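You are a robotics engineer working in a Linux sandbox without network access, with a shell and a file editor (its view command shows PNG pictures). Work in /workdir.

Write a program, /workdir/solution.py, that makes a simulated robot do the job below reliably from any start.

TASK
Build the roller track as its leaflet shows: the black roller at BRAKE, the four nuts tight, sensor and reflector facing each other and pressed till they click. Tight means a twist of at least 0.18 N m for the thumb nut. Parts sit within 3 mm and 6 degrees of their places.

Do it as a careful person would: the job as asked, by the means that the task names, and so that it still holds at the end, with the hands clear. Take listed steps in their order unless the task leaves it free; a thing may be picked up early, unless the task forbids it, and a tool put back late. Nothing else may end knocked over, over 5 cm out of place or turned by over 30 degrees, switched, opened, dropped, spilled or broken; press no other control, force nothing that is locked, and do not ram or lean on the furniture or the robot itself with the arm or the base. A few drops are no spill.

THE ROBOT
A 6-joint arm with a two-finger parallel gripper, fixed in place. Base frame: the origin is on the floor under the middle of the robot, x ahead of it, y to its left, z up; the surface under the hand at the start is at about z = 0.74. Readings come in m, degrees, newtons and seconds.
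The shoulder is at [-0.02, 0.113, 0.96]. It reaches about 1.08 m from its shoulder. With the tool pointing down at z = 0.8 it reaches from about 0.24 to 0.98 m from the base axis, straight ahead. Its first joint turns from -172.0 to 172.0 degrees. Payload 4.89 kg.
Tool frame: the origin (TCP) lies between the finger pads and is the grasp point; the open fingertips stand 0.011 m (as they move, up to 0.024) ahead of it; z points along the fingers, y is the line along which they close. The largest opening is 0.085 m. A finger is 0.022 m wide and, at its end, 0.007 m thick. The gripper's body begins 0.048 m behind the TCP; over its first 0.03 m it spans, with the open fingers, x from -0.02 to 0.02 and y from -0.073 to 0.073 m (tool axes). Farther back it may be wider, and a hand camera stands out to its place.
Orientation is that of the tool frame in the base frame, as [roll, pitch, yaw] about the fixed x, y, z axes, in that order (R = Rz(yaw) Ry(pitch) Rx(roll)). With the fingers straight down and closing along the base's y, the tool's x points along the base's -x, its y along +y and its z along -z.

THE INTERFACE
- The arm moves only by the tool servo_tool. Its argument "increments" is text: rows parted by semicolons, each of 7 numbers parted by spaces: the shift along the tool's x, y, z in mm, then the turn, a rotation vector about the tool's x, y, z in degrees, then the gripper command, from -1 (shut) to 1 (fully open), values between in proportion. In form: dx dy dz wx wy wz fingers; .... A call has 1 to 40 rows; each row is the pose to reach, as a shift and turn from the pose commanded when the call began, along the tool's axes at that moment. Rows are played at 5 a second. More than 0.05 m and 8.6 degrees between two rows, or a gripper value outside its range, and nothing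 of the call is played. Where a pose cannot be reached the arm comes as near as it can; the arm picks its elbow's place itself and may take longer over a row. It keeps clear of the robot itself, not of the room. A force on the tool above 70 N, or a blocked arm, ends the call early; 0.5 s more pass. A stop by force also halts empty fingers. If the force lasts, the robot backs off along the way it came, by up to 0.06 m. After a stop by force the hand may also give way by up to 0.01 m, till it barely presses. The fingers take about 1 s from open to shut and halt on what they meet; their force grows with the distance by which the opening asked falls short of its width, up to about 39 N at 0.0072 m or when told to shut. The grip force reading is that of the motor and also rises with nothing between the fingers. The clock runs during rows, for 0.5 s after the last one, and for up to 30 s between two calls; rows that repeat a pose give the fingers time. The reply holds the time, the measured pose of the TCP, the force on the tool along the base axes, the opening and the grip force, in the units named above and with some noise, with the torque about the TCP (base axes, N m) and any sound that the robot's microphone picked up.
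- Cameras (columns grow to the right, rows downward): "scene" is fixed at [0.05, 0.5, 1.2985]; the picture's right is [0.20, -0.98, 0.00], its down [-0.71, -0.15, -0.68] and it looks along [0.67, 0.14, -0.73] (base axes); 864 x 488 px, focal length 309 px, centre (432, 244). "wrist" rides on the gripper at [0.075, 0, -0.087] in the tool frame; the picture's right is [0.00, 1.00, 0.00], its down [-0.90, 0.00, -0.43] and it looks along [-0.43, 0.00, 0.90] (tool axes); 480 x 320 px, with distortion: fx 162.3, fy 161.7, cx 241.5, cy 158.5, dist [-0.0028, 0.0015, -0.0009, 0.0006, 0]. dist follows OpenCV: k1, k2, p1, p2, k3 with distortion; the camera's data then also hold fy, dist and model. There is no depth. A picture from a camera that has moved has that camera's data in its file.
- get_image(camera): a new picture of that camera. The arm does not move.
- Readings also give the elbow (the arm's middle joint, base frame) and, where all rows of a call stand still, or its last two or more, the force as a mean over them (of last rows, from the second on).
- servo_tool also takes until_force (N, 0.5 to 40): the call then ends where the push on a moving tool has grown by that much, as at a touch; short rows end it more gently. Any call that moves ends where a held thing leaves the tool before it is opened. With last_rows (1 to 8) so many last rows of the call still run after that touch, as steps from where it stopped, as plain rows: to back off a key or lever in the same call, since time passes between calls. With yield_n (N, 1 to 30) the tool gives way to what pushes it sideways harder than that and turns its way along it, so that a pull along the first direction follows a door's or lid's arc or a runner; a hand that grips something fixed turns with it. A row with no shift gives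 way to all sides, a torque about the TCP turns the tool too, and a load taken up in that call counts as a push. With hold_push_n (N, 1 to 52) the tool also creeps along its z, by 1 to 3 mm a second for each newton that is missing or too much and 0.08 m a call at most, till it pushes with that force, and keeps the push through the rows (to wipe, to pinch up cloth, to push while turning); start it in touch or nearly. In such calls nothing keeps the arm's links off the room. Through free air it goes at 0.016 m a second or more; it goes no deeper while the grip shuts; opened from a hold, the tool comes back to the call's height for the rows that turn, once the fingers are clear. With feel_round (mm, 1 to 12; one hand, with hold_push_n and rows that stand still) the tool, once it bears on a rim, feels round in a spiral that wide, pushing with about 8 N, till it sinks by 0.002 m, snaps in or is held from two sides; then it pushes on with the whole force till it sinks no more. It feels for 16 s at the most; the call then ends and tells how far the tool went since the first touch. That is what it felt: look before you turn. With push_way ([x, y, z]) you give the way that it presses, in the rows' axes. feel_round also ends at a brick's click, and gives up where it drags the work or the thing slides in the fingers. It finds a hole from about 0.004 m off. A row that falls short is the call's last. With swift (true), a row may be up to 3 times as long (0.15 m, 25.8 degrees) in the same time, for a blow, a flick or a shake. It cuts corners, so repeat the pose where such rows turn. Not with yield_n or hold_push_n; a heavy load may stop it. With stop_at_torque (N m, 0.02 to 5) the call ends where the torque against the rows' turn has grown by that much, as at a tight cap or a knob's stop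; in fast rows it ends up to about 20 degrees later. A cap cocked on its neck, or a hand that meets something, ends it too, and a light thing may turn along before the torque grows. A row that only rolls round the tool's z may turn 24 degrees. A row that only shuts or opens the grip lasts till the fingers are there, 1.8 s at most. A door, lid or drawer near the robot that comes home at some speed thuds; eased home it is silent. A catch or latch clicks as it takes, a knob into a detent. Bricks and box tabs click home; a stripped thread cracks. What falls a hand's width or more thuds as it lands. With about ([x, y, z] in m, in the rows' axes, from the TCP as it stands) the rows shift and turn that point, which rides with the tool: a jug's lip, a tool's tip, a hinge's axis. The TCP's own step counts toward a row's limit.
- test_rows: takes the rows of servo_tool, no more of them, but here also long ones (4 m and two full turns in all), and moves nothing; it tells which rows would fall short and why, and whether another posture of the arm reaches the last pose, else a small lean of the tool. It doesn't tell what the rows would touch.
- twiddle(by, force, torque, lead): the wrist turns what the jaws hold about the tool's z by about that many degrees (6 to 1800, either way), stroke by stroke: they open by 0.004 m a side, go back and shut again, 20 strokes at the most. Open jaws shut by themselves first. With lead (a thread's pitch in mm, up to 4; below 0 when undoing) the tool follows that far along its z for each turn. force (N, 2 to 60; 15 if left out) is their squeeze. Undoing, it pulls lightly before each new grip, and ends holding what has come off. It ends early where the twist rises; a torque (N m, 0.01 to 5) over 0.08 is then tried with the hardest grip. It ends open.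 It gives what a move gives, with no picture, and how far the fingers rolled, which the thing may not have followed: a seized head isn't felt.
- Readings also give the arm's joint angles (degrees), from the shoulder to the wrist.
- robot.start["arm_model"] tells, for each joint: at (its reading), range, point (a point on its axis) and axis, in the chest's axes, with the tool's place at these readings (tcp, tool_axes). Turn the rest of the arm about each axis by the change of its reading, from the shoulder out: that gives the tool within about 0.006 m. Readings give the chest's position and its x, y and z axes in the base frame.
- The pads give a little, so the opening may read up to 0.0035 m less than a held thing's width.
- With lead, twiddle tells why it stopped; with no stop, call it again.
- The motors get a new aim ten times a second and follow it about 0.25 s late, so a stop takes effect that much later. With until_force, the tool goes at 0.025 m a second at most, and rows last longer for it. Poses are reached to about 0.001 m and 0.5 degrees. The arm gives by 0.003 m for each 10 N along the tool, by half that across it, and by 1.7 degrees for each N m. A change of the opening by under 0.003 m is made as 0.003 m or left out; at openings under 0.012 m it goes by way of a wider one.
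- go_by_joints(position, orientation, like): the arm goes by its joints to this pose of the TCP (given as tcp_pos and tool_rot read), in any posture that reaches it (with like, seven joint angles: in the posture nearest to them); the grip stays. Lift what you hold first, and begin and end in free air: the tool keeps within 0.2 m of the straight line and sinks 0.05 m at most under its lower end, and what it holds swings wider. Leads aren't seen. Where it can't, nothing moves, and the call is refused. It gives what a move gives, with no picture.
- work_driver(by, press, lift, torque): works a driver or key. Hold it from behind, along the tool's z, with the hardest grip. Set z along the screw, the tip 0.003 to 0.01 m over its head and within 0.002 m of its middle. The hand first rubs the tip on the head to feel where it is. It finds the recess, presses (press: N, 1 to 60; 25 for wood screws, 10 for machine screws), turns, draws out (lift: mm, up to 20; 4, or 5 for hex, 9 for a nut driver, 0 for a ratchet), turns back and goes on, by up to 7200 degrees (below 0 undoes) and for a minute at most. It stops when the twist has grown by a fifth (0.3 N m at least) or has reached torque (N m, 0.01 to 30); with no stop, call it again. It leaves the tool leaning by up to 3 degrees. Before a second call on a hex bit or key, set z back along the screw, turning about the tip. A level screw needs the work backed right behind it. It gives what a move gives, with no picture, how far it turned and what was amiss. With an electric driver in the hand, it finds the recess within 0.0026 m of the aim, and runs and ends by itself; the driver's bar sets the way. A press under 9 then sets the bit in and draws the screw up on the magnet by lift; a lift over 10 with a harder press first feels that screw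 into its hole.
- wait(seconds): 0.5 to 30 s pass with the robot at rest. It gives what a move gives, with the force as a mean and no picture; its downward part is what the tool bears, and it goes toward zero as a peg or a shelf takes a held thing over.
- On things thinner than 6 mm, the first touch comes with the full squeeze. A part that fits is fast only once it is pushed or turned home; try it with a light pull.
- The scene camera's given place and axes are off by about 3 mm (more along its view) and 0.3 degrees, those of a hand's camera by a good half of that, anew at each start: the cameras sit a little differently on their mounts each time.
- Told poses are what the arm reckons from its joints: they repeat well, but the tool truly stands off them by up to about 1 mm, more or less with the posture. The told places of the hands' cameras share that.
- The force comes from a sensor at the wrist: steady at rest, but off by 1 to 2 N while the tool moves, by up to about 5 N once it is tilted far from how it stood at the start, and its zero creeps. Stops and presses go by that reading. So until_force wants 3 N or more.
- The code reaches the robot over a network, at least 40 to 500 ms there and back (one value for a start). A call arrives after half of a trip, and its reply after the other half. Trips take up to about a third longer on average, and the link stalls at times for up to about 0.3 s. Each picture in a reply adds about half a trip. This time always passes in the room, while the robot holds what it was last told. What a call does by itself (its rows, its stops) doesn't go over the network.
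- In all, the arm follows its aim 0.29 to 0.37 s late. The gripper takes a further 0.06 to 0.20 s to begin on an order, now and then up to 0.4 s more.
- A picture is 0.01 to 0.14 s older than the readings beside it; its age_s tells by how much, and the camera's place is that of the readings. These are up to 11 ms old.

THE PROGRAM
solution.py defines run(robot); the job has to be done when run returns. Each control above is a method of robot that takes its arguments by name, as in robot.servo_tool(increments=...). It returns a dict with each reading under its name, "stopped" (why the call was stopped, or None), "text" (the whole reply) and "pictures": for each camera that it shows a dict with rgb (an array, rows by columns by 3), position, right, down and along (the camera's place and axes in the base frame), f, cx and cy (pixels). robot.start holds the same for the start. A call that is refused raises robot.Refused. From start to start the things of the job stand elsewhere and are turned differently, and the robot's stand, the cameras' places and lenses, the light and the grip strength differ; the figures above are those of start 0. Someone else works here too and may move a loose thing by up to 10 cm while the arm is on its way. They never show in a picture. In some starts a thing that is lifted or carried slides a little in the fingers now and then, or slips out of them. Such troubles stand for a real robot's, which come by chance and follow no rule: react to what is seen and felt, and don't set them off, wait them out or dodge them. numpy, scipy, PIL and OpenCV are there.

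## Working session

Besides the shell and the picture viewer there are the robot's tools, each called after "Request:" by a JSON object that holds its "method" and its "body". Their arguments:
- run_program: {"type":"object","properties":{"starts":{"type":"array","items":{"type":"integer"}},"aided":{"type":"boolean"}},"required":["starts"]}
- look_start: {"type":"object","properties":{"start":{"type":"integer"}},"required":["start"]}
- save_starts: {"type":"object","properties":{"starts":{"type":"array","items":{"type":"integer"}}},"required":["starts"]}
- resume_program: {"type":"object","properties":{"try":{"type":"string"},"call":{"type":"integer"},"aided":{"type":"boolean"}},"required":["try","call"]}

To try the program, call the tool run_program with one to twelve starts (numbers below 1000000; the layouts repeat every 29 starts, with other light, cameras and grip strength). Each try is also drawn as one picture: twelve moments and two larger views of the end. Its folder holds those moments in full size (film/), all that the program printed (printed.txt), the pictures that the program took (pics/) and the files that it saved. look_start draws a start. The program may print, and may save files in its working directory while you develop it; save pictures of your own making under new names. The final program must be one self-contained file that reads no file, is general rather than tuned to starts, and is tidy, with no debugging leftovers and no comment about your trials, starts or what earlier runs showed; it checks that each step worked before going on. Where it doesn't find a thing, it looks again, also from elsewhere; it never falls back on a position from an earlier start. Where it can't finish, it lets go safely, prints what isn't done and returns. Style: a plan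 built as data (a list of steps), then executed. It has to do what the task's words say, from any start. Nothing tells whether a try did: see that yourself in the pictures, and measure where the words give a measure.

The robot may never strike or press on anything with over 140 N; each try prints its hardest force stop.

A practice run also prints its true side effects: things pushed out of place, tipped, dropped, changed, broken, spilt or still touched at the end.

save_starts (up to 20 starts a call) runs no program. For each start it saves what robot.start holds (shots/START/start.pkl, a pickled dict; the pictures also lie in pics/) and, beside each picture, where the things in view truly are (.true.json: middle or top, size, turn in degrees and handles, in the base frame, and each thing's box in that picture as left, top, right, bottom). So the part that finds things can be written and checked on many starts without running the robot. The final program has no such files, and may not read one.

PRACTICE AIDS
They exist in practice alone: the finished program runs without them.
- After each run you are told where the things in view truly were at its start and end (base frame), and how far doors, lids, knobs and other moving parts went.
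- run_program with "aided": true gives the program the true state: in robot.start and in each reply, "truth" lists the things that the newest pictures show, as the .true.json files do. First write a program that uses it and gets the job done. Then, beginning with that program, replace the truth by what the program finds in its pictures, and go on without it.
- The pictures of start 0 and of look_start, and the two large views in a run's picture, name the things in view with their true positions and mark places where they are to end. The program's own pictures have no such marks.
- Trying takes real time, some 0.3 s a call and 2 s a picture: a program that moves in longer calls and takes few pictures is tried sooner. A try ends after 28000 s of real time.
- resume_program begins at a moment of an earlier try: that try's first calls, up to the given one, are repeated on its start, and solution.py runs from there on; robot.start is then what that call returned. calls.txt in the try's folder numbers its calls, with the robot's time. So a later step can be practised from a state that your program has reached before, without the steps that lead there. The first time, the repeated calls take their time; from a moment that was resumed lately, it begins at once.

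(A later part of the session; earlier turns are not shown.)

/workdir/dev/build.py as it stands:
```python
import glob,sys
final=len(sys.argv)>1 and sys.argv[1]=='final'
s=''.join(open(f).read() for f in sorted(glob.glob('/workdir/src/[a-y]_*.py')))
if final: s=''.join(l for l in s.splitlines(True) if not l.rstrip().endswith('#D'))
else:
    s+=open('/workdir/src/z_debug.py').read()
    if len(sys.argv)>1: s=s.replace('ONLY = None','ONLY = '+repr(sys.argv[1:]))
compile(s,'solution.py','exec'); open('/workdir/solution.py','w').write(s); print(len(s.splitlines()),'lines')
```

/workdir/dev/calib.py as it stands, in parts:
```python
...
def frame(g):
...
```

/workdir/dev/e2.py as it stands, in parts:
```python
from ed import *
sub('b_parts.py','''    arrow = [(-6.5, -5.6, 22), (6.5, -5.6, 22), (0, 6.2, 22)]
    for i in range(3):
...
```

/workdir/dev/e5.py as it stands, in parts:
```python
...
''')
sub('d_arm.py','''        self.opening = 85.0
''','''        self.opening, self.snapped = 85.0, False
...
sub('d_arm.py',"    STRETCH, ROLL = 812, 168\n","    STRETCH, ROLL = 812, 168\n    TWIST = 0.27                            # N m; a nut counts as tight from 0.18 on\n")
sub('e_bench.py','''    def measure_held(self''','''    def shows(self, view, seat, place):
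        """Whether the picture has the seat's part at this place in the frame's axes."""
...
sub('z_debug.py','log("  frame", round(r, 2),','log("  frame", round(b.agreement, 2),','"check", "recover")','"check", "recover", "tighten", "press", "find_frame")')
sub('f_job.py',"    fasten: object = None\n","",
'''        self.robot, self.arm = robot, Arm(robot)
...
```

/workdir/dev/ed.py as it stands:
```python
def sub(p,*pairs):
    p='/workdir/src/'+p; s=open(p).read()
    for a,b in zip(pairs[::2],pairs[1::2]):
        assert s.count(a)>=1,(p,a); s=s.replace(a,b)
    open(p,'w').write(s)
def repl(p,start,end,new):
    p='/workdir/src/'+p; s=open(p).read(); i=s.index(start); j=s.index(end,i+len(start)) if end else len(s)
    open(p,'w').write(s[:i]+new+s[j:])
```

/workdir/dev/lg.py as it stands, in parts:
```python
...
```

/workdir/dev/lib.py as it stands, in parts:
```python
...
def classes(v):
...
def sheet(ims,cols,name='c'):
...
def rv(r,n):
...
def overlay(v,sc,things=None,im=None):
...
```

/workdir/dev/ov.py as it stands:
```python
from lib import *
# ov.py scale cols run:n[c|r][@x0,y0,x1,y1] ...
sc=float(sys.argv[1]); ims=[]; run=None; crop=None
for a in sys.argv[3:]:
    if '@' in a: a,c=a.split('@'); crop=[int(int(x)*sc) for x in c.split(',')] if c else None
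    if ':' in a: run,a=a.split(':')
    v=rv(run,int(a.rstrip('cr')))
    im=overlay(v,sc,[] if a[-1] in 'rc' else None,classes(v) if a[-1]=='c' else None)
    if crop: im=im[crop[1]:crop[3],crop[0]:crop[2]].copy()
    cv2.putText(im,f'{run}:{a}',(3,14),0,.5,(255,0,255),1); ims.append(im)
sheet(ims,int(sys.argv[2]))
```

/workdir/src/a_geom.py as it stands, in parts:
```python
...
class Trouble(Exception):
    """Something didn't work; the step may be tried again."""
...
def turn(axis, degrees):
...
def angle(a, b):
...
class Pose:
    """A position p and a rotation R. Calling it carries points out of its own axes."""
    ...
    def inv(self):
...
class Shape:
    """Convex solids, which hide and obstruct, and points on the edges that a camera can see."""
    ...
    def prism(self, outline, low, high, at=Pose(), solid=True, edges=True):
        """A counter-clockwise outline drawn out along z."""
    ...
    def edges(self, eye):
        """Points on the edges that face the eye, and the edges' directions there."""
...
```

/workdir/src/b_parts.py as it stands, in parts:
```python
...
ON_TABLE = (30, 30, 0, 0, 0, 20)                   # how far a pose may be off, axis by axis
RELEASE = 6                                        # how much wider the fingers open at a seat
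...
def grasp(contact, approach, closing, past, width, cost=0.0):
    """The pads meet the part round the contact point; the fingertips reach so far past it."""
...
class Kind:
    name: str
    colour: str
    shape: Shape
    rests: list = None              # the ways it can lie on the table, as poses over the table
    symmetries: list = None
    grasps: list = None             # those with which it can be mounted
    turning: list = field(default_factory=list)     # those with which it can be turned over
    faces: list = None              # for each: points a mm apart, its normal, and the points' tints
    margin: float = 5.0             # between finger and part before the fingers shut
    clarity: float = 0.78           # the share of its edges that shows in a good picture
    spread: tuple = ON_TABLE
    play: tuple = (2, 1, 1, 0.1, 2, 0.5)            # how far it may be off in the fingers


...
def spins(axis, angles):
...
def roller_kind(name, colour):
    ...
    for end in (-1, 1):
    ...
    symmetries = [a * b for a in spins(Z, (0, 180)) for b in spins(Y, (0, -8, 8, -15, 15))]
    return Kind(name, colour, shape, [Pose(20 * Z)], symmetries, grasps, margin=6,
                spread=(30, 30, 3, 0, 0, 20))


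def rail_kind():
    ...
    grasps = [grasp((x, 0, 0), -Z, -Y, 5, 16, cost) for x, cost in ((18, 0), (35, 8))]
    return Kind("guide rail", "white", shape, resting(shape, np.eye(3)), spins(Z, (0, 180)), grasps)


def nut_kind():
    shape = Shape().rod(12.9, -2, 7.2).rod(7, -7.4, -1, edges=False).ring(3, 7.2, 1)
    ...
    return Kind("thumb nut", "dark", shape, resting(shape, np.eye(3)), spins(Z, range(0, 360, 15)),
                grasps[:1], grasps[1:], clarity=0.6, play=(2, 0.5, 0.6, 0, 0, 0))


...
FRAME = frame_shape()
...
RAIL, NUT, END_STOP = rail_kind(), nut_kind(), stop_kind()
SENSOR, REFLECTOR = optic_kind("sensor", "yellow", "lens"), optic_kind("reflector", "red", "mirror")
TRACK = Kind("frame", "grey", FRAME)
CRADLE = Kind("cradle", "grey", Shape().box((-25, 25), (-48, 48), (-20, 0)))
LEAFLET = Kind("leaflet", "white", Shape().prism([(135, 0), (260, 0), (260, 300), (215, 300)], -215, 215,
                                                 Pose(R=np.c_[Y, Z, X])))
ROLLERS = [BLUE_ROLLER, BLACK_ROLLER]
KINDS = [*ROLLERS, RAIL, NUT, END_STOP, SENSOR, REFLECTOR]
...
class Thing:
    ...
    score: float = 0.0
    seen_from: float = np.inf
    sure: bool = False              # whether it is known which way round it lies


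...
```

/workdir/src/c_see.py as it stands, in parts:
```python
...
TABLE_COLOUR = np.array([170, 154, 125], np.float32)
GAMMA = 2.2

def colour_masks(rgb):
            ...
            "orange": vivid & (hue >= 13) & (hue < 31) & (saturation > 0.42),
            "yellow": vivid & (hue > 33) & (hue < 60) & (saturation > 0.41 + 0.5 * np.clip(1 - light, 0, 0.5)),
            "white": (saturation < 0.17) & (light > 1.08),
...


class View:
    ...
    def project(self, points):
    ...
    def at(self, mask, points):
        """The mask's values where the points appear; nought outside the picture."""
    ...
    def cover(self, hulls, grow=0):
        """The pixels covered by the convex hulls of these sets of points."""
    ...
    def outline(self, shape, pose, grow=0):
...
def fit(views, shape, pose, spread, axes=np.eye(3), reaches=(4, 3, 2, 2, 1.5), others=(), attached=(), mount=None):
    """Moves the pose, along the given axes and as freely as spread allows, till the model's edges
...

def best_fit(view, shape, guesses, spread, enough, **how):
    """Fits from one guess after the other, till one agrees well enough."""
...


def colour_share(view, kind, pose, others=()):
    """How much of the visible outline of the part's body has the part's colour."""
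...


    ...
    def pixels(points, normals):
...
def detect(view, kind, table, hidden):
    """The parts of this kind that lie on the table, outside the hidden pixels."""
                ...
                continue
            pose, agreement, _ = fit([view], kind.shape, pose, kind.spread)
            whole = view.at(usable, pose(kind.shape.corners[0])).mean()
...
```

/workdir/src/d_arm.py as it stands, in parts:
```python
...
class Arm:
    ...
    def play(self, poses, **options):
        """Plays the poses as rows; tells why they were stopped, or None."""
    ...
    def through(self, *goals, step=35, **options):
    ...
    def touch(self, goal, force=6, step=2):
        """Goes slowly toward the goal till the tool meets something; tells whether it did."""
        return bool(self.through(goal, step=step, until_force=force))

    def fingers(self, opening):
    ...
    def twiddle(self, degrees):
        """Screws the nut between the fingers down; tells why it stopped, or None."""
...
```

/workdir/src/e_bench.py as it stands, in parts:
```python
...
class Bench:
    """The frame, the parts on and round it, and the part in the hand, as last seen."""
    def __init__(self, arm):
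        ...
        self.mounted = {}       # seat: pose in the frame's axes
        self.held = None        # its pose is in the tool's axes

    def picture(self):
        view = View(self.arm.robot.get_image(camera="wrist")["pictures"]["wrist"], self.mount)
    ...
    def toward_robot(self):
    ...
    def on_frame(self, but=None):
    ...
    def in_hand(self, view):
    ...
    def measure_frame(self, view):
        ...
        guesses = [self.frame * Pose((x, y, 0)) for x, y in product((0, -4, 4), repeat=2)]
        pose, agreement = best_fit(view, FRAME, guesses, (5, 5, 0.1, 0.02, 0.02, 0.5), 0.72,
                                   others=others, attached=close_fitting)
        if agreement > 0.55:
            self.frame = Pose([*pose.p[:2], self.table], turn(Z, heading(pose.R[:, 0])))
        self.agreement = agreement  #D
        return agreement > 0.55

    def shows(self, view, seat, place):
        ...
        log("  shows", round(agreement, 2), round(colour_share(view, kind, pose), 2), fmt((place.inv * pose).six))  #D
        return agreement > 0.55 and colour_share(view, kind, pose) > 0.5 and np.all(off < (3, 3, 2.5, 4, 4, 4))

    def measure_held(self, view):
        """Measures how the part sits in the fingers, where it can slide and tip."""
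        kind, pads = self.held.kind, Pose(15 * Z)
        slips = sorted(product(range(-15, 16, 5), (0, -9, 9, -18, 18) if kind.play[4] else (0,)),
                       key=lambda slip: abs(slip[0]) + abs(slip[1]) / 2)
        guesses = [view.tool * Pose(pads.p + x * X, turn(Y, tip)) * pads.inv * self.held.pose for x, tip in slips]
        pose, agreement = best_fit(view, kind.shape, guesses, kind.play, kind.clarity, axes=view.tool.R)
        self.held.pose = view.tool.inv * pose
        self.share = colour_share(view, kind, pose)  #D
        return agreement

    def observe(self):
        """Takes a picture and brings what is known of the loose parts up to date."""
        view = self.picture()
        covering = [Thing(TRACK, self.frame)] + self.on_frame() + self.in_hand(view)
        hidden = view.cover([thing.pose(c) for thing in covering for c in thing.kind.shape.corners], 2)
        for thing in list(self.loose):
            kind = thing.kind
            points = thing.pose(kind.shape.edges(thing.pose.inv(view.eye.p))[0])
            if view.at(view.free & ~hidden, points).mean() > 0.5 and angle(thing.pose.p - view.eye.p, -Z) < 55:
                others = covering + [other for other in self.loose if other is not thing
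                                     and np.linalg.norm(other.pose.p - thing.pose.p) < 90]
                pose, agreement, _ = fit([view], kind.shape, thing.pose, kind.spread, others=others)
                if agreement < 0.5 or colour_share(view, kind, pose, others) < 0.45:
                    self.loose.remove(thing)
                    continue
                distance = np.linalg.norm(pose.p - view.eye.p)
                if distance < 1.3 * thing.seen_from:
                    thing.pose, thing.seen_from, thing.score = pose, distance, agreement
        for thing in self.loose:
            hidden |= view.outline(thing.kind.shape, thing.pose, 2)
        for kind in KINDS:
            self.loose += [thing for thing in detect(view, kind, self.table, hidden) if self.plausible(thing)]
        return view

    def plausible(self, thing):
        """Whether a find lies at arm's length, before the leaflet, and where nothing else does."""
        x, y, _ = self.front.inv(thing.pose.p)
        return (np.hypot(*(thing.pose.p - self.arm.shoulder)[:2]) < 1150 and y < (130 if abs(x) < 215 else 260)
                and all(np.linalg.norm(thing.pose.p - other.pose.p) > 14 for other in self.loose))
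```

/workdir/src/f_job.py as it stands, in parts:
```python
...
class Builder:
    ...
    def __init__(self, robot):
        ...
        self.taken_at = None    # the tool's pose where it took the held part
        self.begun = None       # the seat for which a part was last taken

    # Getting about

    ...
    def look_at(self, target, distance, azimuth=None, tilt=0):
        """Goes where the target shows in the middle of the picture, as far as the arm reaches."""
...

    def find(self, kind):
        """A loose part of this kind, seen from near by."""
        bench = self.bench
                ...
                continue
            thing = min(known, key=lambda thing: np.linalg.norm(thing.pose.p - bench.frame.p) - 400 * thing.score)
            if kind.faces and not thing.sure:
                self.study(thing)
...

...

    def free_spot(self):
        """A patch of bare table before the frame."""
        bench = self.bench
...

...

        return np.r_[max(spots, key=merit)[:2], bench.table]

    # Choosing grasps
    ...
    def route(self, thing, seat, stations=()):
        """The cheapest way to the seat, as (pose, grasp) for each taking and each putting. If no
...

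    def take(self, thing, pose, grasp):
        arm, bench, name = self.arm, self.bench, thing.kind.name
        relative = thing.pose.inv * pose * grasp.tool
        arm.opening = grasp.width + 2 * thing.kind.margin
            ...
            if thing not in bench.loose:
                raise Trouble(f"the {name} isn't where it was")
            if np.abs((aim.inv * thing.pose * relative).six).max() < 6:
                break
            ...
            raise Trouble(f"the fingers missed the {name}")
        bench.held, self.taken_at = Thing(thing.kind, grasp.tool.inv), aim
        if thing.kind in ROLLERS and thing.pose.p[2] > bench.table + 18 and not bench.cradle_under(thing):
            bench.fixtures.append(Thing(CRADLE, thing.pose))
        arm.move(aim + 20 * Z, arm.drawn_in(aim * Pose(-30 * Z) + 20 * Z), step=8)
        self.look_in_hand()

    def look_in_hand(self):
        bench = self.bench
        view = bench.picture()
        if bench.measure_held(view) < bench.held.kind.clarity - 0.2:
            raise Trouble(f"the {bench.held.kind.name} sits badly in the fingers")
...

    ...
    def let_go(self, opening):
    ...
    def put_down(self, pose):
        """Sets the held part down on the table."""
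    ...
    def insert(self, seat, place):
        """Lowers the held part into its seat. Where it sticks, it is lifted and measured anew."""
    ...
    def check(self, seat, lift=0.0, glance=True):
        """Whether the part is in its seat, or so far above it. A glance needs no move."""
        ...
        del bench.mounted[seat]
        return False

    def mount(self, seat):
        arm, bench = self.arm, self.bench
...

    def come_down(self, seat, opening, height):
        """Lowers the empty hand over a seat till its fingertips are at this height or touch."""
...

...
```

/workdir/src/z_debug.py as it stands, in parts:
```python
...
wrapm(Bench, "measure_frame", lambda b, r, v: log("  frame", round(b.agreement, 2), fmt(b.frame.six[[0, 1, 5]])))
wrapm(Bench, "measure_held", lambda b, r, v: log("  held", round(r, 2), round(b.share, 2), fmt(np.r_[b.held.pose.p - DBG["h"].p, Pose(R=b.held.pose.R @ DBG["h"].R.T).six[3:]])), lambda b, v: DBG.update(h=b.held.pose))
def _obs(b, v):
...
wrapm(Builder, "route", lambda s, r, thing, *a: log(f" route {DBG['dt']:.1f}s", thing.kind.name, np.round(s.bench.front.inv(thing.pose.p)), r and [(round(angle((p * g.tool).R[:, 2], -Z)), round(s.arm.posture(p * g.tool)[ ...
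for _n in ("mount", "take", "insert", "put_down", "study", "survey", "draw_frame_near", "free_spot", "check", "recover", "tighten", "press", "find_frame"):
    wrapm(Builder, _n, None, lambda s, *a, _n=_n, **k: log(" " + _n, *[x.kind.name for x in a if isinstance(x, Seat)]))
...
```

```bash
cd /workdir/dev; R="015_start13 015_start14 015_start15 015_start16 015_start17"; sed -i 's/^GAMMA = 2.2/GAMMA = 1.7/' ../src/c_see.py; python3 t18.py $R; python3 t10.py 014_start8 015_start17 | cut -c1-150 | awk -F'|' '{print $1 "|" $3}'
```

```text
frame z            110 mean [ 0.09  0.09 -0.14  0.83] sd [0.27 0.5  0.58 0.08] min 0.52
held  black roller  10 mean [ 0.26  0.2  -0.15  0.88] sd [0.76 0.56 0.24 0.08] min 0.72
held  blue roller   76 mean [ 0.23  0.14 -0.01  0.89] sd [0.65 0.6  0.88 0.07] min 0.69
held  end stop      10 mean [-0.14  0.04  0.11  1.  ] sd [0.55 0.45 0.3  0.  ] min 0.99
held  guide rail    18 mean [-0.35  0.18  0.05  0.93] sd [0.41 0.67 0.25 0.08] min 0.73
held  sensor        21 mean [0.34 0.15 0.4  0.82] sd [1.19 1.17 0.33 0.16] min 0.43
held  thumb nut     43 mean [-0.37  0.06  0.11  0.65] sd [0.45 0.27 0.07 0.12] min 0.41
shows black roller   6 mean [ 0.15 -0.02 -0.1   0.77] sd [0.22 0.33 0.26 0.05] min 0.67
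shows blue roller   31 mean [-0.64 -0.06  0.94  0.95] sd [0.53 0.56 0.63 0.05] min 0.76
shows end stop       5 mean [-0.14  0.08  0.43  0.97] sd [0.42 0.45 0.7  0.02] min 0.94
shows guide rail    18 mean [ 0.15 -0.01 -0.87  0.98] sd [0.53 0.62 0.67 0.02] min 0.93
shows sensor        10 mean [ 0.37  0.02 -0.33  0.74] sd [1.11 0.55 0.73 0.11] min 0.59
shows thumb nut     40 mean [-0.34 -0.02  0.16  0.91] sd [0.52 0.58 0.61 0.06] min 0.8
32 ref det 0.91 [ 0 -1  0] 0mm 0.1s | -29[0-10] -68[0-10]
54 ref det 0.93 [ 0 -1  0] 0mm 0.1s | -19[0-10] -66[0-10]
74 ref det 0.86 [ 0  0 -1] 0mm 0.1s | -32[001] -114[00-1]
114 sen det 0.92 [-1  0  0] 0mm 0.1s | -22[100] -44[-100]
138 sen det 0.87 [1 0 0] 0mm 0.1s | -29[100] -54[-100]
160 sen det 0.92 [1 0 0] 0mm 0.1s | -27[100] -145[100]
180 sen det 0.88 [0 0 1] 0mm 0.1s | -21[001] -133[00-1]
204 sen det 0.72 [ 0 -1  0] 5mm 0.1s | -4[0-10] -81[0-10]
210 sen det 0.73 [0 1 0] 5mm 0.1s | -11[0-10] -72[0-10]
232 sen det 0.88 [ 0  0 -1] 0mm 0.1s | -19[001] -117[00-1]
318 ref det 0.94 [ 0 -1  0] 0mm 0.1s | 2[0-10] -56[0-10]
338 ref det 0.91 [ 0 -1  0] 0mm 0.1s | -28[0-10] -46[0-10]
358 ref det 0.82 [ 0  0 -1] 0mm 0.1s | -29[001] -139[00-1]
398 sen det 0.88 [1 0 0] 0mm 0.1s | -20[100] -69[-100]
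413 sen det 0.86 [-1  0  0] 0mm 0.1s | -14[100] -62[-100]
428 sen det 0.88 [1 0 0] 0mm 0.1s | -14[100] -75[-100]
448 sen det 0.58 [0 0 1] 1mm 0.2s | -10[001] -178[00-1]
```

```bash
cd /workdir/dev; python3 - <<'E'
from ed import *
sub('c_see.py','GAMMA = 1.7\n','GAMMA = 1.7     # blur makes bright things look larger, unless pixels are raised to this power\n')
repl('c_see.py','def best_fit(','def colour_share(','''def best_fit(view, kind, guesses, spread, enough, others=(), **how):
    """Fits from one guess after the other, till one agrees well enough in edges and colour.
    The later the guess, the better it has to be."""
    best, bar = None, -1
    for i, guess in enumerate(guesses):
        pose, agreement, _ = fit([view], kind.shape, guess, spread, others=others, **how)
        if kind.colour:
            agreement *= min(1, 0.4 + colour_share(view, kind, pose, others))
        if agreement - 0.003 * i > bar:
            best, bar = (pose, agreement), agreement - 0.003 * i + 0.04
        if best[1] > enough:
            break
    return best


def freedom(kind, distance):
    """How a loose part may be off. From near by, a roller in its cradle can be told from one on the table."""
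    return (30, 30, 3, 0, 0, 20) if kind in ROLLERS and distance < 220 else ON_TABLE


''')
sub('c_see.py','fit([view], kind.shape, pose, kind.spread)','fit([view], kind.shape, pose, freedom(kind, np.linalg.norm(sight)))')
sub('b_parts.py','    spread: tuple = ON_TABLE\n','',
'''[Pose(20 * Z)], symmetries, grasps, margin=6,
                spread=(30, 30, 3, 0, 0, 20))''','[Pose(21 * Z)], symmetries, grasps, margin=6)',
'spins(Z, (0, 180)), grasps)\n\n\ndef nut_kind','spins(Z, (0, 180)), grasps,\n                clarity=0.86)\n\n\ndef nut_kind',
'clarity=0.6,','clarity=0.55,','Kind("frame", "grey", FRAME)','Kind("frame", None, FRAME)','Kind("cradle", "grey",','Kind("cradle", None,',
'''Kind("leaflet", "white", Shape().prism([(135, 0), (260, 0), (260, 300), (215, 300)], -215, 215,
                                                 Pose''','''Kind("leaflet", None, Shape().prism([(135, 0), (260, 0), (260, 300), (215, 300)], -215, 215,
                                              Pose''')
sub('d_arm.py','''        """Goes slowly toward the goal till the tool meets something; tells whether it did."""
        return bool(self.through(goal, step=step, until_force=force))''','''        """Goes slowly toward the goal till the tool meets something; tells whether it did.
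        The force reading wavers, so a touch has to come twice."""
        return all(self.through(goal, step=step, until_force=force) for _ in range(2))''')
sub('e_bench.py','best_fit(view, FRAME, guesses','best_fit(view, TRACK, guesses',
'''        self.held = None        # its pose is in the tool's axes
''','''        self.held = None        # its pose is in the tool's axes
        self.grasp = None       # how it was meant to be held
''','return agreement > 0.55 and colour_share','return agreement > 0.5 and colour_share',
'''        if agreement > 0.55:
            self.frame''','''        if agreement > 0.52:
            self.frame''','        return agreement > 0.55\n','        return agreement > 0.52\n','0.02, 0.5), 0.72,','0.02, 0.5), 0.7,')
repl('e_bench.py','    def measure_held(','    def plausible(','''    def measure_held(self, view):
        """Measures how the part sits in the fingers, where it can slide and tip."""
        kind, pads = self.held.kind, Pose(15 * Z)
        slips = sorted(product(range(-25, 26, 5), (0, -9, 9, -18, 18) if kind.play[4] else (0,)),
                       key=lambda slip: abs(slip[0]) + abs(slip[1]) / 2)
        guesses = [view.tool * Pose(pads.p + x * X, turn(Y, tip)) * pads.inv * self.grasp.tool.inv for x, tip in slips]
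        pose, agreement = best_fit(view, kind, guesses, kind.play, kind.clarity, axes=view.tool.R)
        self.held.pose = view.tool.inv * pose
        self.share = colour_share(view, kind, pose)  #D
        return agreement

    def follow(self, thing, view, covering):
        """Measures a loose part anew, or forgets it if it is gone. A distant view counts for less."""
        kind, distance = thing.kind, np.linalg.norm(thing.pose.p - view.eye.p)
        others = covering + [other for other in self.loose
                             if other is not thing and np.linalg.norm(other.pose.p - thing.pose.p) < 90]
        size = np.ptp(kind.shape.corners[0], axis=0)
        slides = sorted(range(-36, 37, 6), key=abs)
        guesses = [thing.pose * Pose(s * (size == size.max())) for s in slides if abs(s) < 0.13 * size.max()]
        pose, agreement = best_fit(view, kind, guesses, freedom(kind, distance), 0.9, others)
        near = distance < 1.3 * thing.seen_from
        if colour_share(view, kind, pose, others) < 0.25 or (near and agreement < 0.45):
            self.loose.remove(thing)
        elif near:
            thing.pose, thing.seen_from, thing.score = pose, distance, agreement

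    def observe(self):
        """Takes a picture and brings what is known of the loose parts up to date."""
        view = self.picture()
        covering = [Thing(TRACK, self.frame)] + self.on_frame() + self.in_hand(view)
        hidden = view.cover([thing.pose(c) for thing in covering for c in thing.kind.shape.corners], 2)
        for thing in list(self.loose):
            points = thing.pose(thing.kind.shape.edges(thing.pose.inv(view.eye.p))[0])
            if view.at(view.free & ~hidden, points).mean() > 0.5 and angle(thing.pose.p - view.eye.p, -Z) < 55:
                self.follow(thing, view, covering)
        for thing in self.loose:
            hidden |= view.outline(thing.kind.shape, thing.pose, 2)
        for kind in KINDS:
            self.loose += [thing for thing in detect(view, kind, self.table, hidden) if self.plausible(thing)]
        return view

''')
sub('f_job.py','''        self.begun = None       # the seat for which a part was last taken
''','''        self.begun = None       # the seat for which a part was last taken
        self.awkward = []       # places where a part couldn't be got at
''','''            thing = min(known, key=lambda thing: np.linalg.norm(thing.pose.p - bench.frame.p) - 400 * thing.score)
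''','''            thing = min(known, key=self.effort)
''','''    def find(self, kind):
''','''    def effort(self, thing):
        setbacks = sum(np.linalg.norm(thing.pose.p - place) < 20 for place in self.awkward)
        return 1000 * setbacks + np.linalg.norm(thing.pose.p - self.bench.frame.p) - 400 * thing.score

    def look_anew(self, thing):
        """Forgets what lies round a part that can't be got at, and looks there again."""
        bench = self.bench
        self.awkward.append(thing.pose.p)
        self.look_at(thing.pose.p, 210, bench.toward_robot() + 35 * (len(self.awkward) % 3 - 1))
        bench.loose = [other for other in bench.loose if np.linalg.norm(other.pose.p - thing.pose.p) > 80]
        bench.observe()

    def find(self, kind):
''','''    def free_spot(self):
        """A patch of bare table before the frame."""''','''    def stations(self, kind):
        """The ways in which a part can lie on a patch of bare table before the frame."""''',
'''        return np.r_[max(spots, key=merit)[:2], bench.table]
''','''        spot = np.r_[max(spots, key=merit)[:2], bench.table]
        return [Pose(spot, turn(Z, yaw)) * rest for rest in kind.rests for yaw in range(0, 360, 30)]
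''','''    def take(self, thing, pose, grasp):
''','''    def take(self, thing, pose, grasp):
        """Picks the part up, if it is still there; tells whether it was."""
''','''                raise Trouble(f"the {name} isn't where it was")
            if np.abs''','''                return False
            if np.abs''','''        bench.held, self.taken_at = Thing(thing.kind, grasp.tool.inv), aim
''','''        bench.held, bench.grasp, self.taken_at = Thing(thing.kind, grasp.tool.inv), grasp, aim
''','''+ 20 * Z), step=8)
        self.look_in_hand()
''','''+ 20 * Z), step=8)
        self.look_in_hand()
        return True
''','kind.clarity - 0.2:','kind.clarity - 0.27:')
repl('f_job.py','    def mount(self','    def come_down(','''    def fetch(self, seat):
        """Gets a part into the hand, held as its seat needs it. Returns its place in the frame's axes."""
        for _ in range(8):
            thing = self.find(seat.kind)
            chain = self.route(thing, seat) or self.route(thing, seat, self.stations(seat.kind))
            if chain is None:
                self.look_anew(thing)
            elif self.take(thing, *chain[0]):
                if len(chain) == 2:
                    return self.bench.frame.inv * chain[1][0]
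                self.put_down(chain[1][0])
        raise Trouble(f"the {seat.kind.name} can't be got at")

    def mount(self, seat):
        arm = self.arm
        if self.begun is seat and self.check(seat, seat.catch, glance=False):
            return
        place = self.fetch(seat)
        self.begun, arm.snapped = seat, False
        self.insert(seat, place)
        if seat.kind is NUT:
            arm.twiddle(420)
        self.let_go(arm.width + RELEASE)
        if not self.check(seat, seat.catch):
            raise Trouble(f"the {seat.kind.name} isn't in its seat")

''')
sub('z_debug.py','"free_spot"','"stations", "look_anew"','DBG.update(h=b.held.pose)','DBG.update(h=b.grasp.tool.inv)')
E
grep -n 'spread\b' ../src/[ef]_*.py ../src/b_parts.py; grep -n 'size == size' ../src/*.py; python3 build.py
cat > t19.py <<'E'
# replay observe over a run's survey views
from lib import *
import lib
r=sys.argv[1]
class A: pass
b=Bench.__new__(Bench); b.arm=A(); b.arm.shoulder=np.array([-20,113,960.]); b.loose=[]; b.mounted={}; b.held=None
for n in map(int,sys.argv[2:]):
    v=rv(r,n); b.picture=lambda: v; b.frame=v.things[0].pose; b.table=v.table
    b.front=b.frame*Pose(R=turn(Z,0 if b.frame.R[:,1]@(b.frame.p-b.arm.shoulder)>0 else 180))
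    t0=time.time(); b.observe(); T=getattr(b,'T',None) or [];  b.T=T+[x for x in v.truth]
    out=[]
    for t in b.loose:
        c=[1000*np.array(x['centre']) for x in b.T if t.kind.name.split()[-1] in x['name']]
        e=min((t.pose.p-x for x in c),key=np.linalg.norm) if c else np.zeros(3)*np.nan
        out.append(f"{t.kind.name.split()[-1][:3]}{np.hypot(*e[:2]):.0f}/{e[2]:.0f}({t.score:.2f})")
    print(n,f'{time.time()-t0:.1f}s',len(b.loose),*out)
E
python3 t19.py 015_start14 16 18 20; python3 t19.py 015_start12 16 18 20 22; python3 t19.py 015_start17 16 18 20
```

```text
../src/b_parts.py:193:    """Points spread through the hand, in the tool's axes."""
../src/e_bench.py:96:        guesses = [thing.pose * Pose(s * (size == size.max())) for s in slides if abs(s) < 0.13 * size.max()]
1463 lines
16 0.2s 8 rol1/-0(0.94) rol2/-0(0.95) rol2/-0(0.95) rol1/-0(0.82) rai12/-0(0.58) rai2/-0(0.95) nut1/0(0.90) nut2/0(0.80)
18 0.8s 16 rol1/-0(0.94) rol2/-0(0.95) rol1/-0(0.81) rol4/-0(0.75) rai2/-0(0.96) rai1/-0(1.00) nut1/0(1.00) nut1/0(1.00) rol1/-0(0.60) rol2/-0(0.80) rol1/-0(0.82) nut2/0(0.84) nut2/0(0.87) sto1/-0(0.98) sen1/-0(0.95) refnan/nan(0.94)
20 0.3s 16 rol1/-0(0.94) rol2/-0(0.95) rol1/-0(0.81) rol4/-0(0.75) rai1/-0(1.00) rai1/-0(1.00) nut1/0(1.00) nut1/0(1.00) rol1/-0(0.99) rol0/-0(0.99) rol1/-0(0.95) nut1/0(1.00) nut1/0(0.99) sto1/-0(1.00) sen1/-0(1.00) refnan/nan(1.00)
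16 0.2s 9 rol1/-0(0.92) rol6/-0(0.96) rol0/-0(0.96) rol6/-0(0.95) rai2/-0(0.68) rai2/-0(0.98) nut1/0(0.88) nut1/0(0.84) sen3/-0(0.85)
18 0.4s 16 rol13/-0(0.94) rol1/-0(0.96) rol3/-0(0.91) rol3/-0(0.89) rai2/-0(1.00) rai1/-0(1.00) nut2/0(0.98) nut1/0(0.94) sen2/-0(1.00) rol2/-0(0.73) rol1/-0(0.86) rol2/-0(0.88) nut1/0(0.86) nut2/0(0.87) sto1/-0(0.99) refnan/nan(0.94)
20 0.2s 16 rol13/-0(0.94) rol1/-0(0.96) rol3/-0(0.91) rol3/-0(0.89) rai2/-0(1.00) rai1/-0(1.00) nut2/0(0.98) nut1/0(0.94) sen2/-0(1.00) rol5/-0(1.00) rol5/-0(0.99) rol4/-0(0.99) nut1/0(0.98) nut2/0(0.95) sto1/-0(1.00) refnan/nan(1.00)
22 0.3s 16 rol0/-1(0.81) rol2/-3(0.92) rol5/-5(0.75) rol1/-0(0.80) rai2/-0(1.00) rai1/-0(1.00) nut2/0(0.98) nut1/0(0.61) sen2/-0(1.00) rol5/-0(1.00) rol5/-0(0.99) rol4/-0(0.99) nut1/0(0.98) nut2/0(0.95) sto1/-0(1.00) refnan/nan(1.00)
16 0.2s 10 rol21/0(0.57) rol3/0(0.90) rol3/0(0.94) rol3/0(0.80) rol2/0(0.91) rai2/0(0.92) rai3/0(0.95) nut2/0(0.81) nut2/0(0.79) refnan/nan(0.93)
18 0.6s 15 rol19/0(0.80) rol16/0(0.73) rol4/0(0.65) rol3/0(0.80) rol3/0(0.66) rai2/0(1.00) rai2/0(1.00) nut3/0(1.00) nut2/0(0.97) refnan/nan(1.00) rol6/0(0.61) rol5/0(0.74) nut1/0(0.78) nut2/0(0.81) sto2/0(0.97)
20 0.4s 16 rol5/0(0.82) rol16/0(0.73) rol4/0(0.65) rol3/0(0.80) rol3/0(0.66) rai2/0(1.00) rai2/0(1.00) nut3/0(1.00) nut2/0(0.97) refnan/nan(1.00) rol2/0(0.97) rol6/0(0.95) nut1/0(0.92) nut2/0(1.00) sto1/0(1.00) sen4/0(0.81)
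```

```bash
cd /workdir/dev; cat >> t19.py <<'E'
    if os.environ.get('V'): IM=globals().get('IM',[])+[overlay(v,1.66,b.loose)]
if os.environ.get('V'): sheet(IM,2,os.environ['V'])
E
V=c1 python3 t19.py 015_start12 16 18 >/dev/null; V=c python3 t19.py 015_start17 16 18 > /dev/null; python3 -c "
from PIL import Image; import numpy as np
Image.fromarray(np.vstack([np.array(Image.open(f))[:400] for f in ('c1.png','c.png')])).save('c.png')"
```

```text
(no output)
```

View /workdir/dev/c.png

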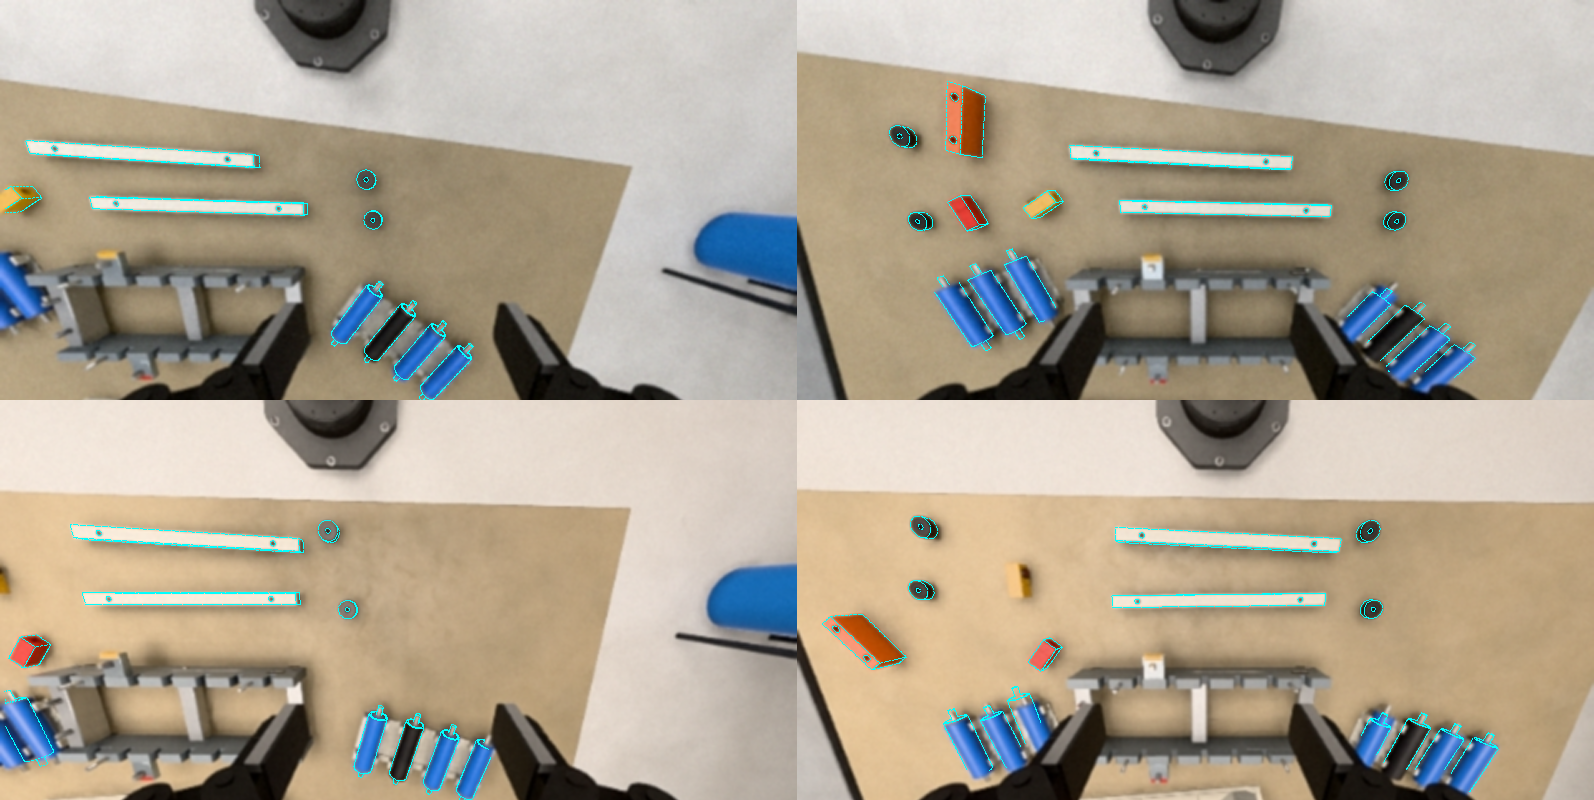

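```bash
cd /workdir/dev; cat > t20.py <<'E'
from lib import *
ims=[]
for a in sys.argv[1:]:
    if ':' in a: r,a=a.split(':')
    v=rv(r,int(a)); tr=[x for x in v.truth if 'sensor' in x['name']]
    c=1000*np.array(tr[0]['centre']); x,y=np.clip(v.project(c).astype(int),20,[460,300])
    top=v.project(c+(1000*tr[0]['foot_top_z'][1]-c[2])*Z).astype(int).clip(0,[479,319])
    w=v.rgb[y-20:y+20,x-20:x+20]; tb=np.median(w[v.colours['table'][y-20:y+20,x-20:x+20]],0)
    allt=np.median(v.rgb[v.colours['table']],0)
    e=(v.rgb*(TABLE_COLOUR/allt)).astype(np.float32); h=cv2.cvtColor(e,cv2.COLOR_RGB2HSV)
    print(a,'top',v.rgb[top[1],top[0]].round(),h[top[1],top[0]],'table',tb.round(),allt.round(),'table sat',np.percentile(h[...,1][v.colours['table']],[1,50,95,99]))
    ims+=[cv2.resize(i[y-20:y+20,x-20:x+20].clip(0,255).astype(np.uint8),None,fx=5,fy=5,interpolation=0) for i in (v.rgb,classes(v))]
sheet(ims,8)
E
rm -f c.png; python3 t20.py 015_start17:18 20 398 402 448 015_start14:18 20 015_start13:18 20 015_start16:18 015_start15:18 20
```

```text
18 top [247. 201. 140.] [ 37.6    0.38 216.88] table [225. 194. 151.] [193. 167. 130.] table sat [0.18 0.27 0.29 0.35]
20 top [255. 213. 143.] [ 40.82   0.39 200.5 ] table [217. 189. 150.] [216. 187. 147.] table sat [0.18 0.26 0.29 0.36]
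398 top [255. 194.  99.] [ 38.93   0.57 222.41] table [169. 146. 113.] [195. 168. 130.] table sat [0.22 0.26 0.28 0.3 ]
402 top [255. 225. 151.] [ 46.92   0.36 196.45] table [249. 215. 167.] [220. 191. 151.] table sat [0.19 0.28 0.3  0.33]
448 top [76. 45.  3.] [36.11  0.96 75.24] table [154. 131.  99.] [173. 150. 117.] table sat [0.16 0.27 0.33 0.38]
18 top [243. 215. 138.] [ 38.59   0.48 231.23] table [198. 192. 163.] [178. 173. 145.] table sat [0.18 0.26 0.29 0.33]
20 top [242. 213. 136.] [ 37.97   0.49 228.45] table [182. 178. 154.] [180. 175. 148.] table sat [0.17 0.26 0.29 0.35]
18 top [255. 217. 118.] [ 44.04   0.56 227.79] table [194. 176. 155.] [190. 173. 148.] table sat [0.18 0.26 0.28 0.32]
20 top [255. 209. 119.] [ 40.72   0.56 232.62] table [177. 161. 141.] [186. 169. 146.] table sat [0.18 0.26 0.29 0.33]
18 top [255. 210.  94.] [ 43.62   0.63 275.02] table [173. 157. 132.] [158. 142. 116.] table sat [0.18 0.26 0.29 0.33]
18 top [235. 188. 113.] [ 39.22   0.55 253.74] table [167. 149. 131.] [157. 141. 122.] table sat [0.19 0.27 0.3  0.33]
20 top [249. 196.  96.] [ 40.52   0.64 241.78] table [168. 150. 130.] [175. 158. 136.] table sat [0.19 0.27 0.3  0.34]
```

View /workdir/dev/c.png

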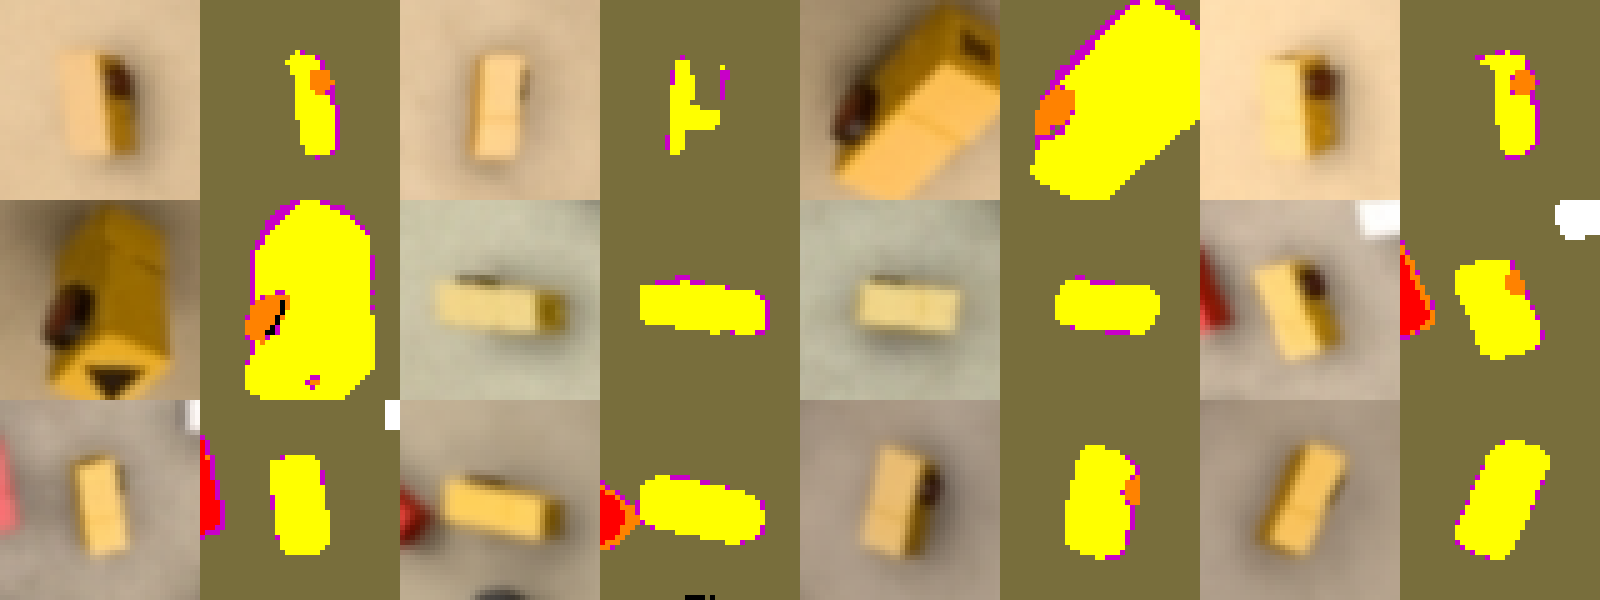

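```bash
cd /workdir/dev; python3 - <<'E'
from ed import *
sub('c_see.py','(saturation > 0.41 + 0.5 * np.clip(1 - light, 0, 0.5))','(saturation > np.interp(light, (0.5, 0.9, 1), (0.66, 0.46, 0.34)))',
'''            pose, agreement, _ = fit([view], kind.shape, pose, freedom(kind, np.linalg.norm(sight)))
            whole = view.at(usable, pose(kind.shape.corners[0])).mean()
            thing = Thing(kind, pose, (overlap + 2 * agreement) / 3 * whole ** 0.5, np.linalg.norm(sight))
''','''            whole = visible(view, usable, kind, pose)
            distance = np.linalg.norm(sight) / max(whole, 0.1)
            pose, agreement, _ = fit([view], kind.shape, pose, freedom(kind, distance))
            thing = Thing(kind, pose, (overlap + 2 * agreement) / 3 * whole ** 0.5, distance)
''','distance < 220','distance < 240','''def freedom(kind''','''def visible(view, usable, kind, pose):
    """The share of a part's edges that lies in usable pixels."""
    return view.at(usable, pose(kind.shape.edges(pose.inv(view.eye.p))[0])).mean()


def freedom(kind''')
sub('b_parts.py','    seen_from: float = np.inf\n','    seen_from: float = np.inf       # the camera\'s distance; more, if only a part of it showed\n')
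sub('e_bench.py','def follow(self, thing, view, covering):','def follow(self, thing, view, covering, whole):',
'freedom(kind, distance), 0.9, others)','freedom(kind, distance / whole), 0.9, others)',
'near = distance < 1.3 * thing.seen_from','near = distance < 220 or distance / whole < 1.3 * thing.seen_from',
'thing.score = pose, distance, agreement','thing.score = pose, distance / whole, agreement',
'''            points = thing.pose(thing.kind.shape.edges(thing.pose.inv(view.eye.p))[0])
            if view.at(view.free & ~hidden, points).mean() > 0.5 and angle(thing.pose.p - view.eye.p, -Z) < 55:
                self.follow(thing, view, covering)''','''            whole = visible(view, view.free & ~hidden, thing.kind, thing.pose)
            if whole > 0.5 and angle(thing.pose.p - view.eye.p, -Z) < 55:
                self.follow(thing, view, covering, whole)''')
E
for s in 12 13 14 15 16 17; do python3 t19.py 015_start$s 16 18 20 22 | tail -2 | sed 's/(1.00)//g; s/(0\.9.)//g; s/\/-\?0//g'; done; python3 - <<'E'
from lib import *
n=0
for f in sorted(glob.glob('/workdir/runs/015_start1[357]/v*.pkl'))[::3]+sorted(glob.glob('/workdir/runs/015_start1[46]/v*.pkl'))[::3]:
    r=f.split('/')[-2]; k=int(f[-7:-4]); v=rv(r,k)
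    if not v.things: continue
    hid=v.cover([t.pose(c) for t in v.things for c in t.kind.shape.corners],2); n+=1
    for t in detect(v,SENSOR,v.table,hid): print(r,k,np.round(v.things[0].pose.inv(t.pose.p)),round(t.score,2),t.dbg)
print(n)
E
```

```text
20 0.2s 16 rol1 rol6 rol0 rol6 rai2 rai1 nut2 nut1 sen2 rol5 rol5 rol4 nut1 nut2 sto1 refnan/nan
22 0.4s 16 rol1(0.82) rol5(0.76) rol4/-4(0.65) rol1(0.82) rai2 rai1 nut2 nut1(0.61) sen2 rol5 rol5 rol4 nut1 nut2 sto1 refnan/nan
20 0.3s 16 rol2(0.87) rol1 rol6 rol5 rai1 rai1 nut2 nut2 sen4 rol1 rol5 rol6 nut0 nut1 sto1 refnan/nan(0.86)
22 0.3s 16 rol8/-6 rol1 rol7(0.72) rol4/2(0.87) rai1 rai1 nut2 nut2 sen4 rol1 rol5 rol6 nut0 nut1 sto1 refnan/nan(0.86)
20 0.3s 16 rol1 rol2 rol1(0.81) rol4(0.75) rai1 rai1 nut1 nut1 rol1 rol0 rol1 nut1 nut1 sto1 sen1 refnan/nan
22 0.4s 16 rol0(0.75) rol0/-1(0.68) rol1(0.76) rol2(0.83) rai1 rai1 nut1 nut1 rol1 rol0 rol1 nut1 nut1 sto1 sen1 refnan/nan
20 0.2s 15 rol1(0.88) rol1 rol1 rol5(0.60) rai1 nut0/1 nut1/1 sen3 rol1 rol0 rol0 nut1/1 nut1/1 sto0 refnan/nan(0.62)
22 0.4s 15 rol7/-5(0.75) rol1(0.80) rol1(0.78) rol1/1(0.88) rai1 nut0/1 nut1/1 sen3 rol1 rol0 rol0 nut1/1 nut1/1 sto0 refnan/nan(0.62)
20 0.3s 16 rol2(0.68) rol4 rol1(0.78) rol1(0.78) rai1 rai0 nut1/1 nut1/1 nut1/1 rol4 rol1 rol4 nut1/1 sto1 sen1 refnan/nan(0.81)
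22 0.4s 16 rol0(0.80) rol1(0.73) rol8/-6(0.66) rol1(0.83) rai1 rai0 nut1/1 nut0/1(0.60) nut1/1 rol4 rol1 rol4 nut1/1 sto1 sen1 refnan/nan(0.81)
20 0.3s 16 rol5(0.82) rol3 rol3 rol3(0.79) rol2 rai2 rai2 nut3 nut2 refnan/nan rol2 rol6 nut1 nut2 sto1 sen4
22 0.3s 16 rol5(0.82) rol2(0.72) rol1(0.83) rol2/-2(0.76) rol1 rai2 rai2 nut3 nut2 refnan/nan rol2 rol6 nut1 nut2 sto1 sen4
015_start13 8 [ 237. -108.   11.] 0.85 (np.float64(0.88), np.float64(0.94), np.float64(0.86))
015_start15 14 [ 177. -208.   11.] 0.72 (np.float64(0.9), np.float64(0.93), np.float64(0.61))
015_start17 6 [ 253. -197.    9.] 0.68 (np.float64(0.59), np.float64(0.73), np.float64(1.0))
015_start16 4 [-233.  178.   11.] 0.95 (np.float64(0.86), np.float64(1.0), np.float64(1.0))
015_start16 10 [-232.  177.   11.] 0.97 (np.float64(0.9), np.float64(1.0), np.float64(1.0))
197
```

```bash
cd /workdir/dev; python3 - <<'E'
from ed import *
repl('c_see.py','def freedom(kind','def colour_share(','''def freedom(view, kind, pose):
    """How a loose part may be off. Right over a roller it shows whether it lies in its cradle or on the table."""
    eye = pose.inv(view.eye.p)
    return (30, 30, 3, 0, 0, 20) if kind in ROLLERS and abs(eye[0]) < 25 and eye[2] < 220 else ON_TABLE


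''')
sub('c_see.py','''            whole = visible(view, usable, kind, pose)
            distance = np.linalg.norm(sight) / max(whole, 0.1)
            pose, agreement, _ = fit([view], kind.shape, pose, freedom(kind, distance))
            thing = Thing(kind, pose, (overlap + 2 * agreement) / 3 * whole ** 0.5, distance)
''','''            pose, agreement, _ = fit([view], kind.shape, pose, freedom(view, kind, pose))
            whole = max(visible(view, usable, kind, pose), 0.1)
            thing = Thing(kind, pose, (overlap + 2 * agreement) / 3 * whole ** 0.5, np.linalg.norm(sight) / whole)
''')
sub('e_bench.py','freedom(kind, distance / whole)','freedom(view, kind, thing.pose)')
E
for s in 12 13 15 16; do python3 t19.py 015_start$s 16 18 20 22 | tail -1 | sed 's/(1.00)//g; s/(0\.9.)//g; s/\/-\?0//g'; done; python3 lg.py 015_start15 150 176 | grep -v '^ *#\|held\|frame' | cut -c1-200; python3 build.py; rm -f c.png; python3 ov.py 1.6 2 015_start15:16 18
```

```text
22 0.4s 16 rol1(0.82) rol5(0.76) rol2(0.68) rol1(0.82) rai2 rai1 nut2 nut1(0.61) sen2 rol5 rol5 rol4 nut1 nut2 sto1 refnan/nan
22 0.3s 16 rol1(0.87) rol1 rol7(0.72) rol4/2(0.87) rai1 rai1 nut2 nut2 sen4 rol1 rol5 rol6 nut0 nut1 sto1 refnan/nan(0.86)
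22 0.4s 15 rol1(0.75) rol1(0.80) rol1(0.78) rol1/1(0.88) rai1 nut0/1 nut1/1 sen3 rol1 rol0 rol0 nut1/1 nut1/1 sto0 refnan/nan(0.62)
22 0.4s 16 rol0(0.80) rol1(0.73) rol1(0.70) rol3 rol1(0.83) rai1 rai0 nut1/1 nut0/1(0.60) nut1/1 sen1 rol4 rol1 nut1/1 sto1 refnan/nan(0.81)
 check guide rail
 shows 0.99 0.95 [0.00 -0.01 4.33 0.00 -0.04 -0.10]
 shows 0.96 0.63 [0.31 -0.27 0.97 1.41 0.31 -0.09]
== put on guide rail 2
 mount guide rail
 survey
 observe 0.1s 8 new: guide rail[ -96 -286  8]0.96(0.88, 1.0, 1.0) gone:
 observe 0.1s 8 new: gone:
 observe 0.1s 8 new: gone:
 route 0.0s guide rail [ -94. -286.  8.] [(0, 101, 0), (0, 88, 0)]
 take
 observe 0.1s 8 new: gone:
 insert guide rail
1469 lines
```

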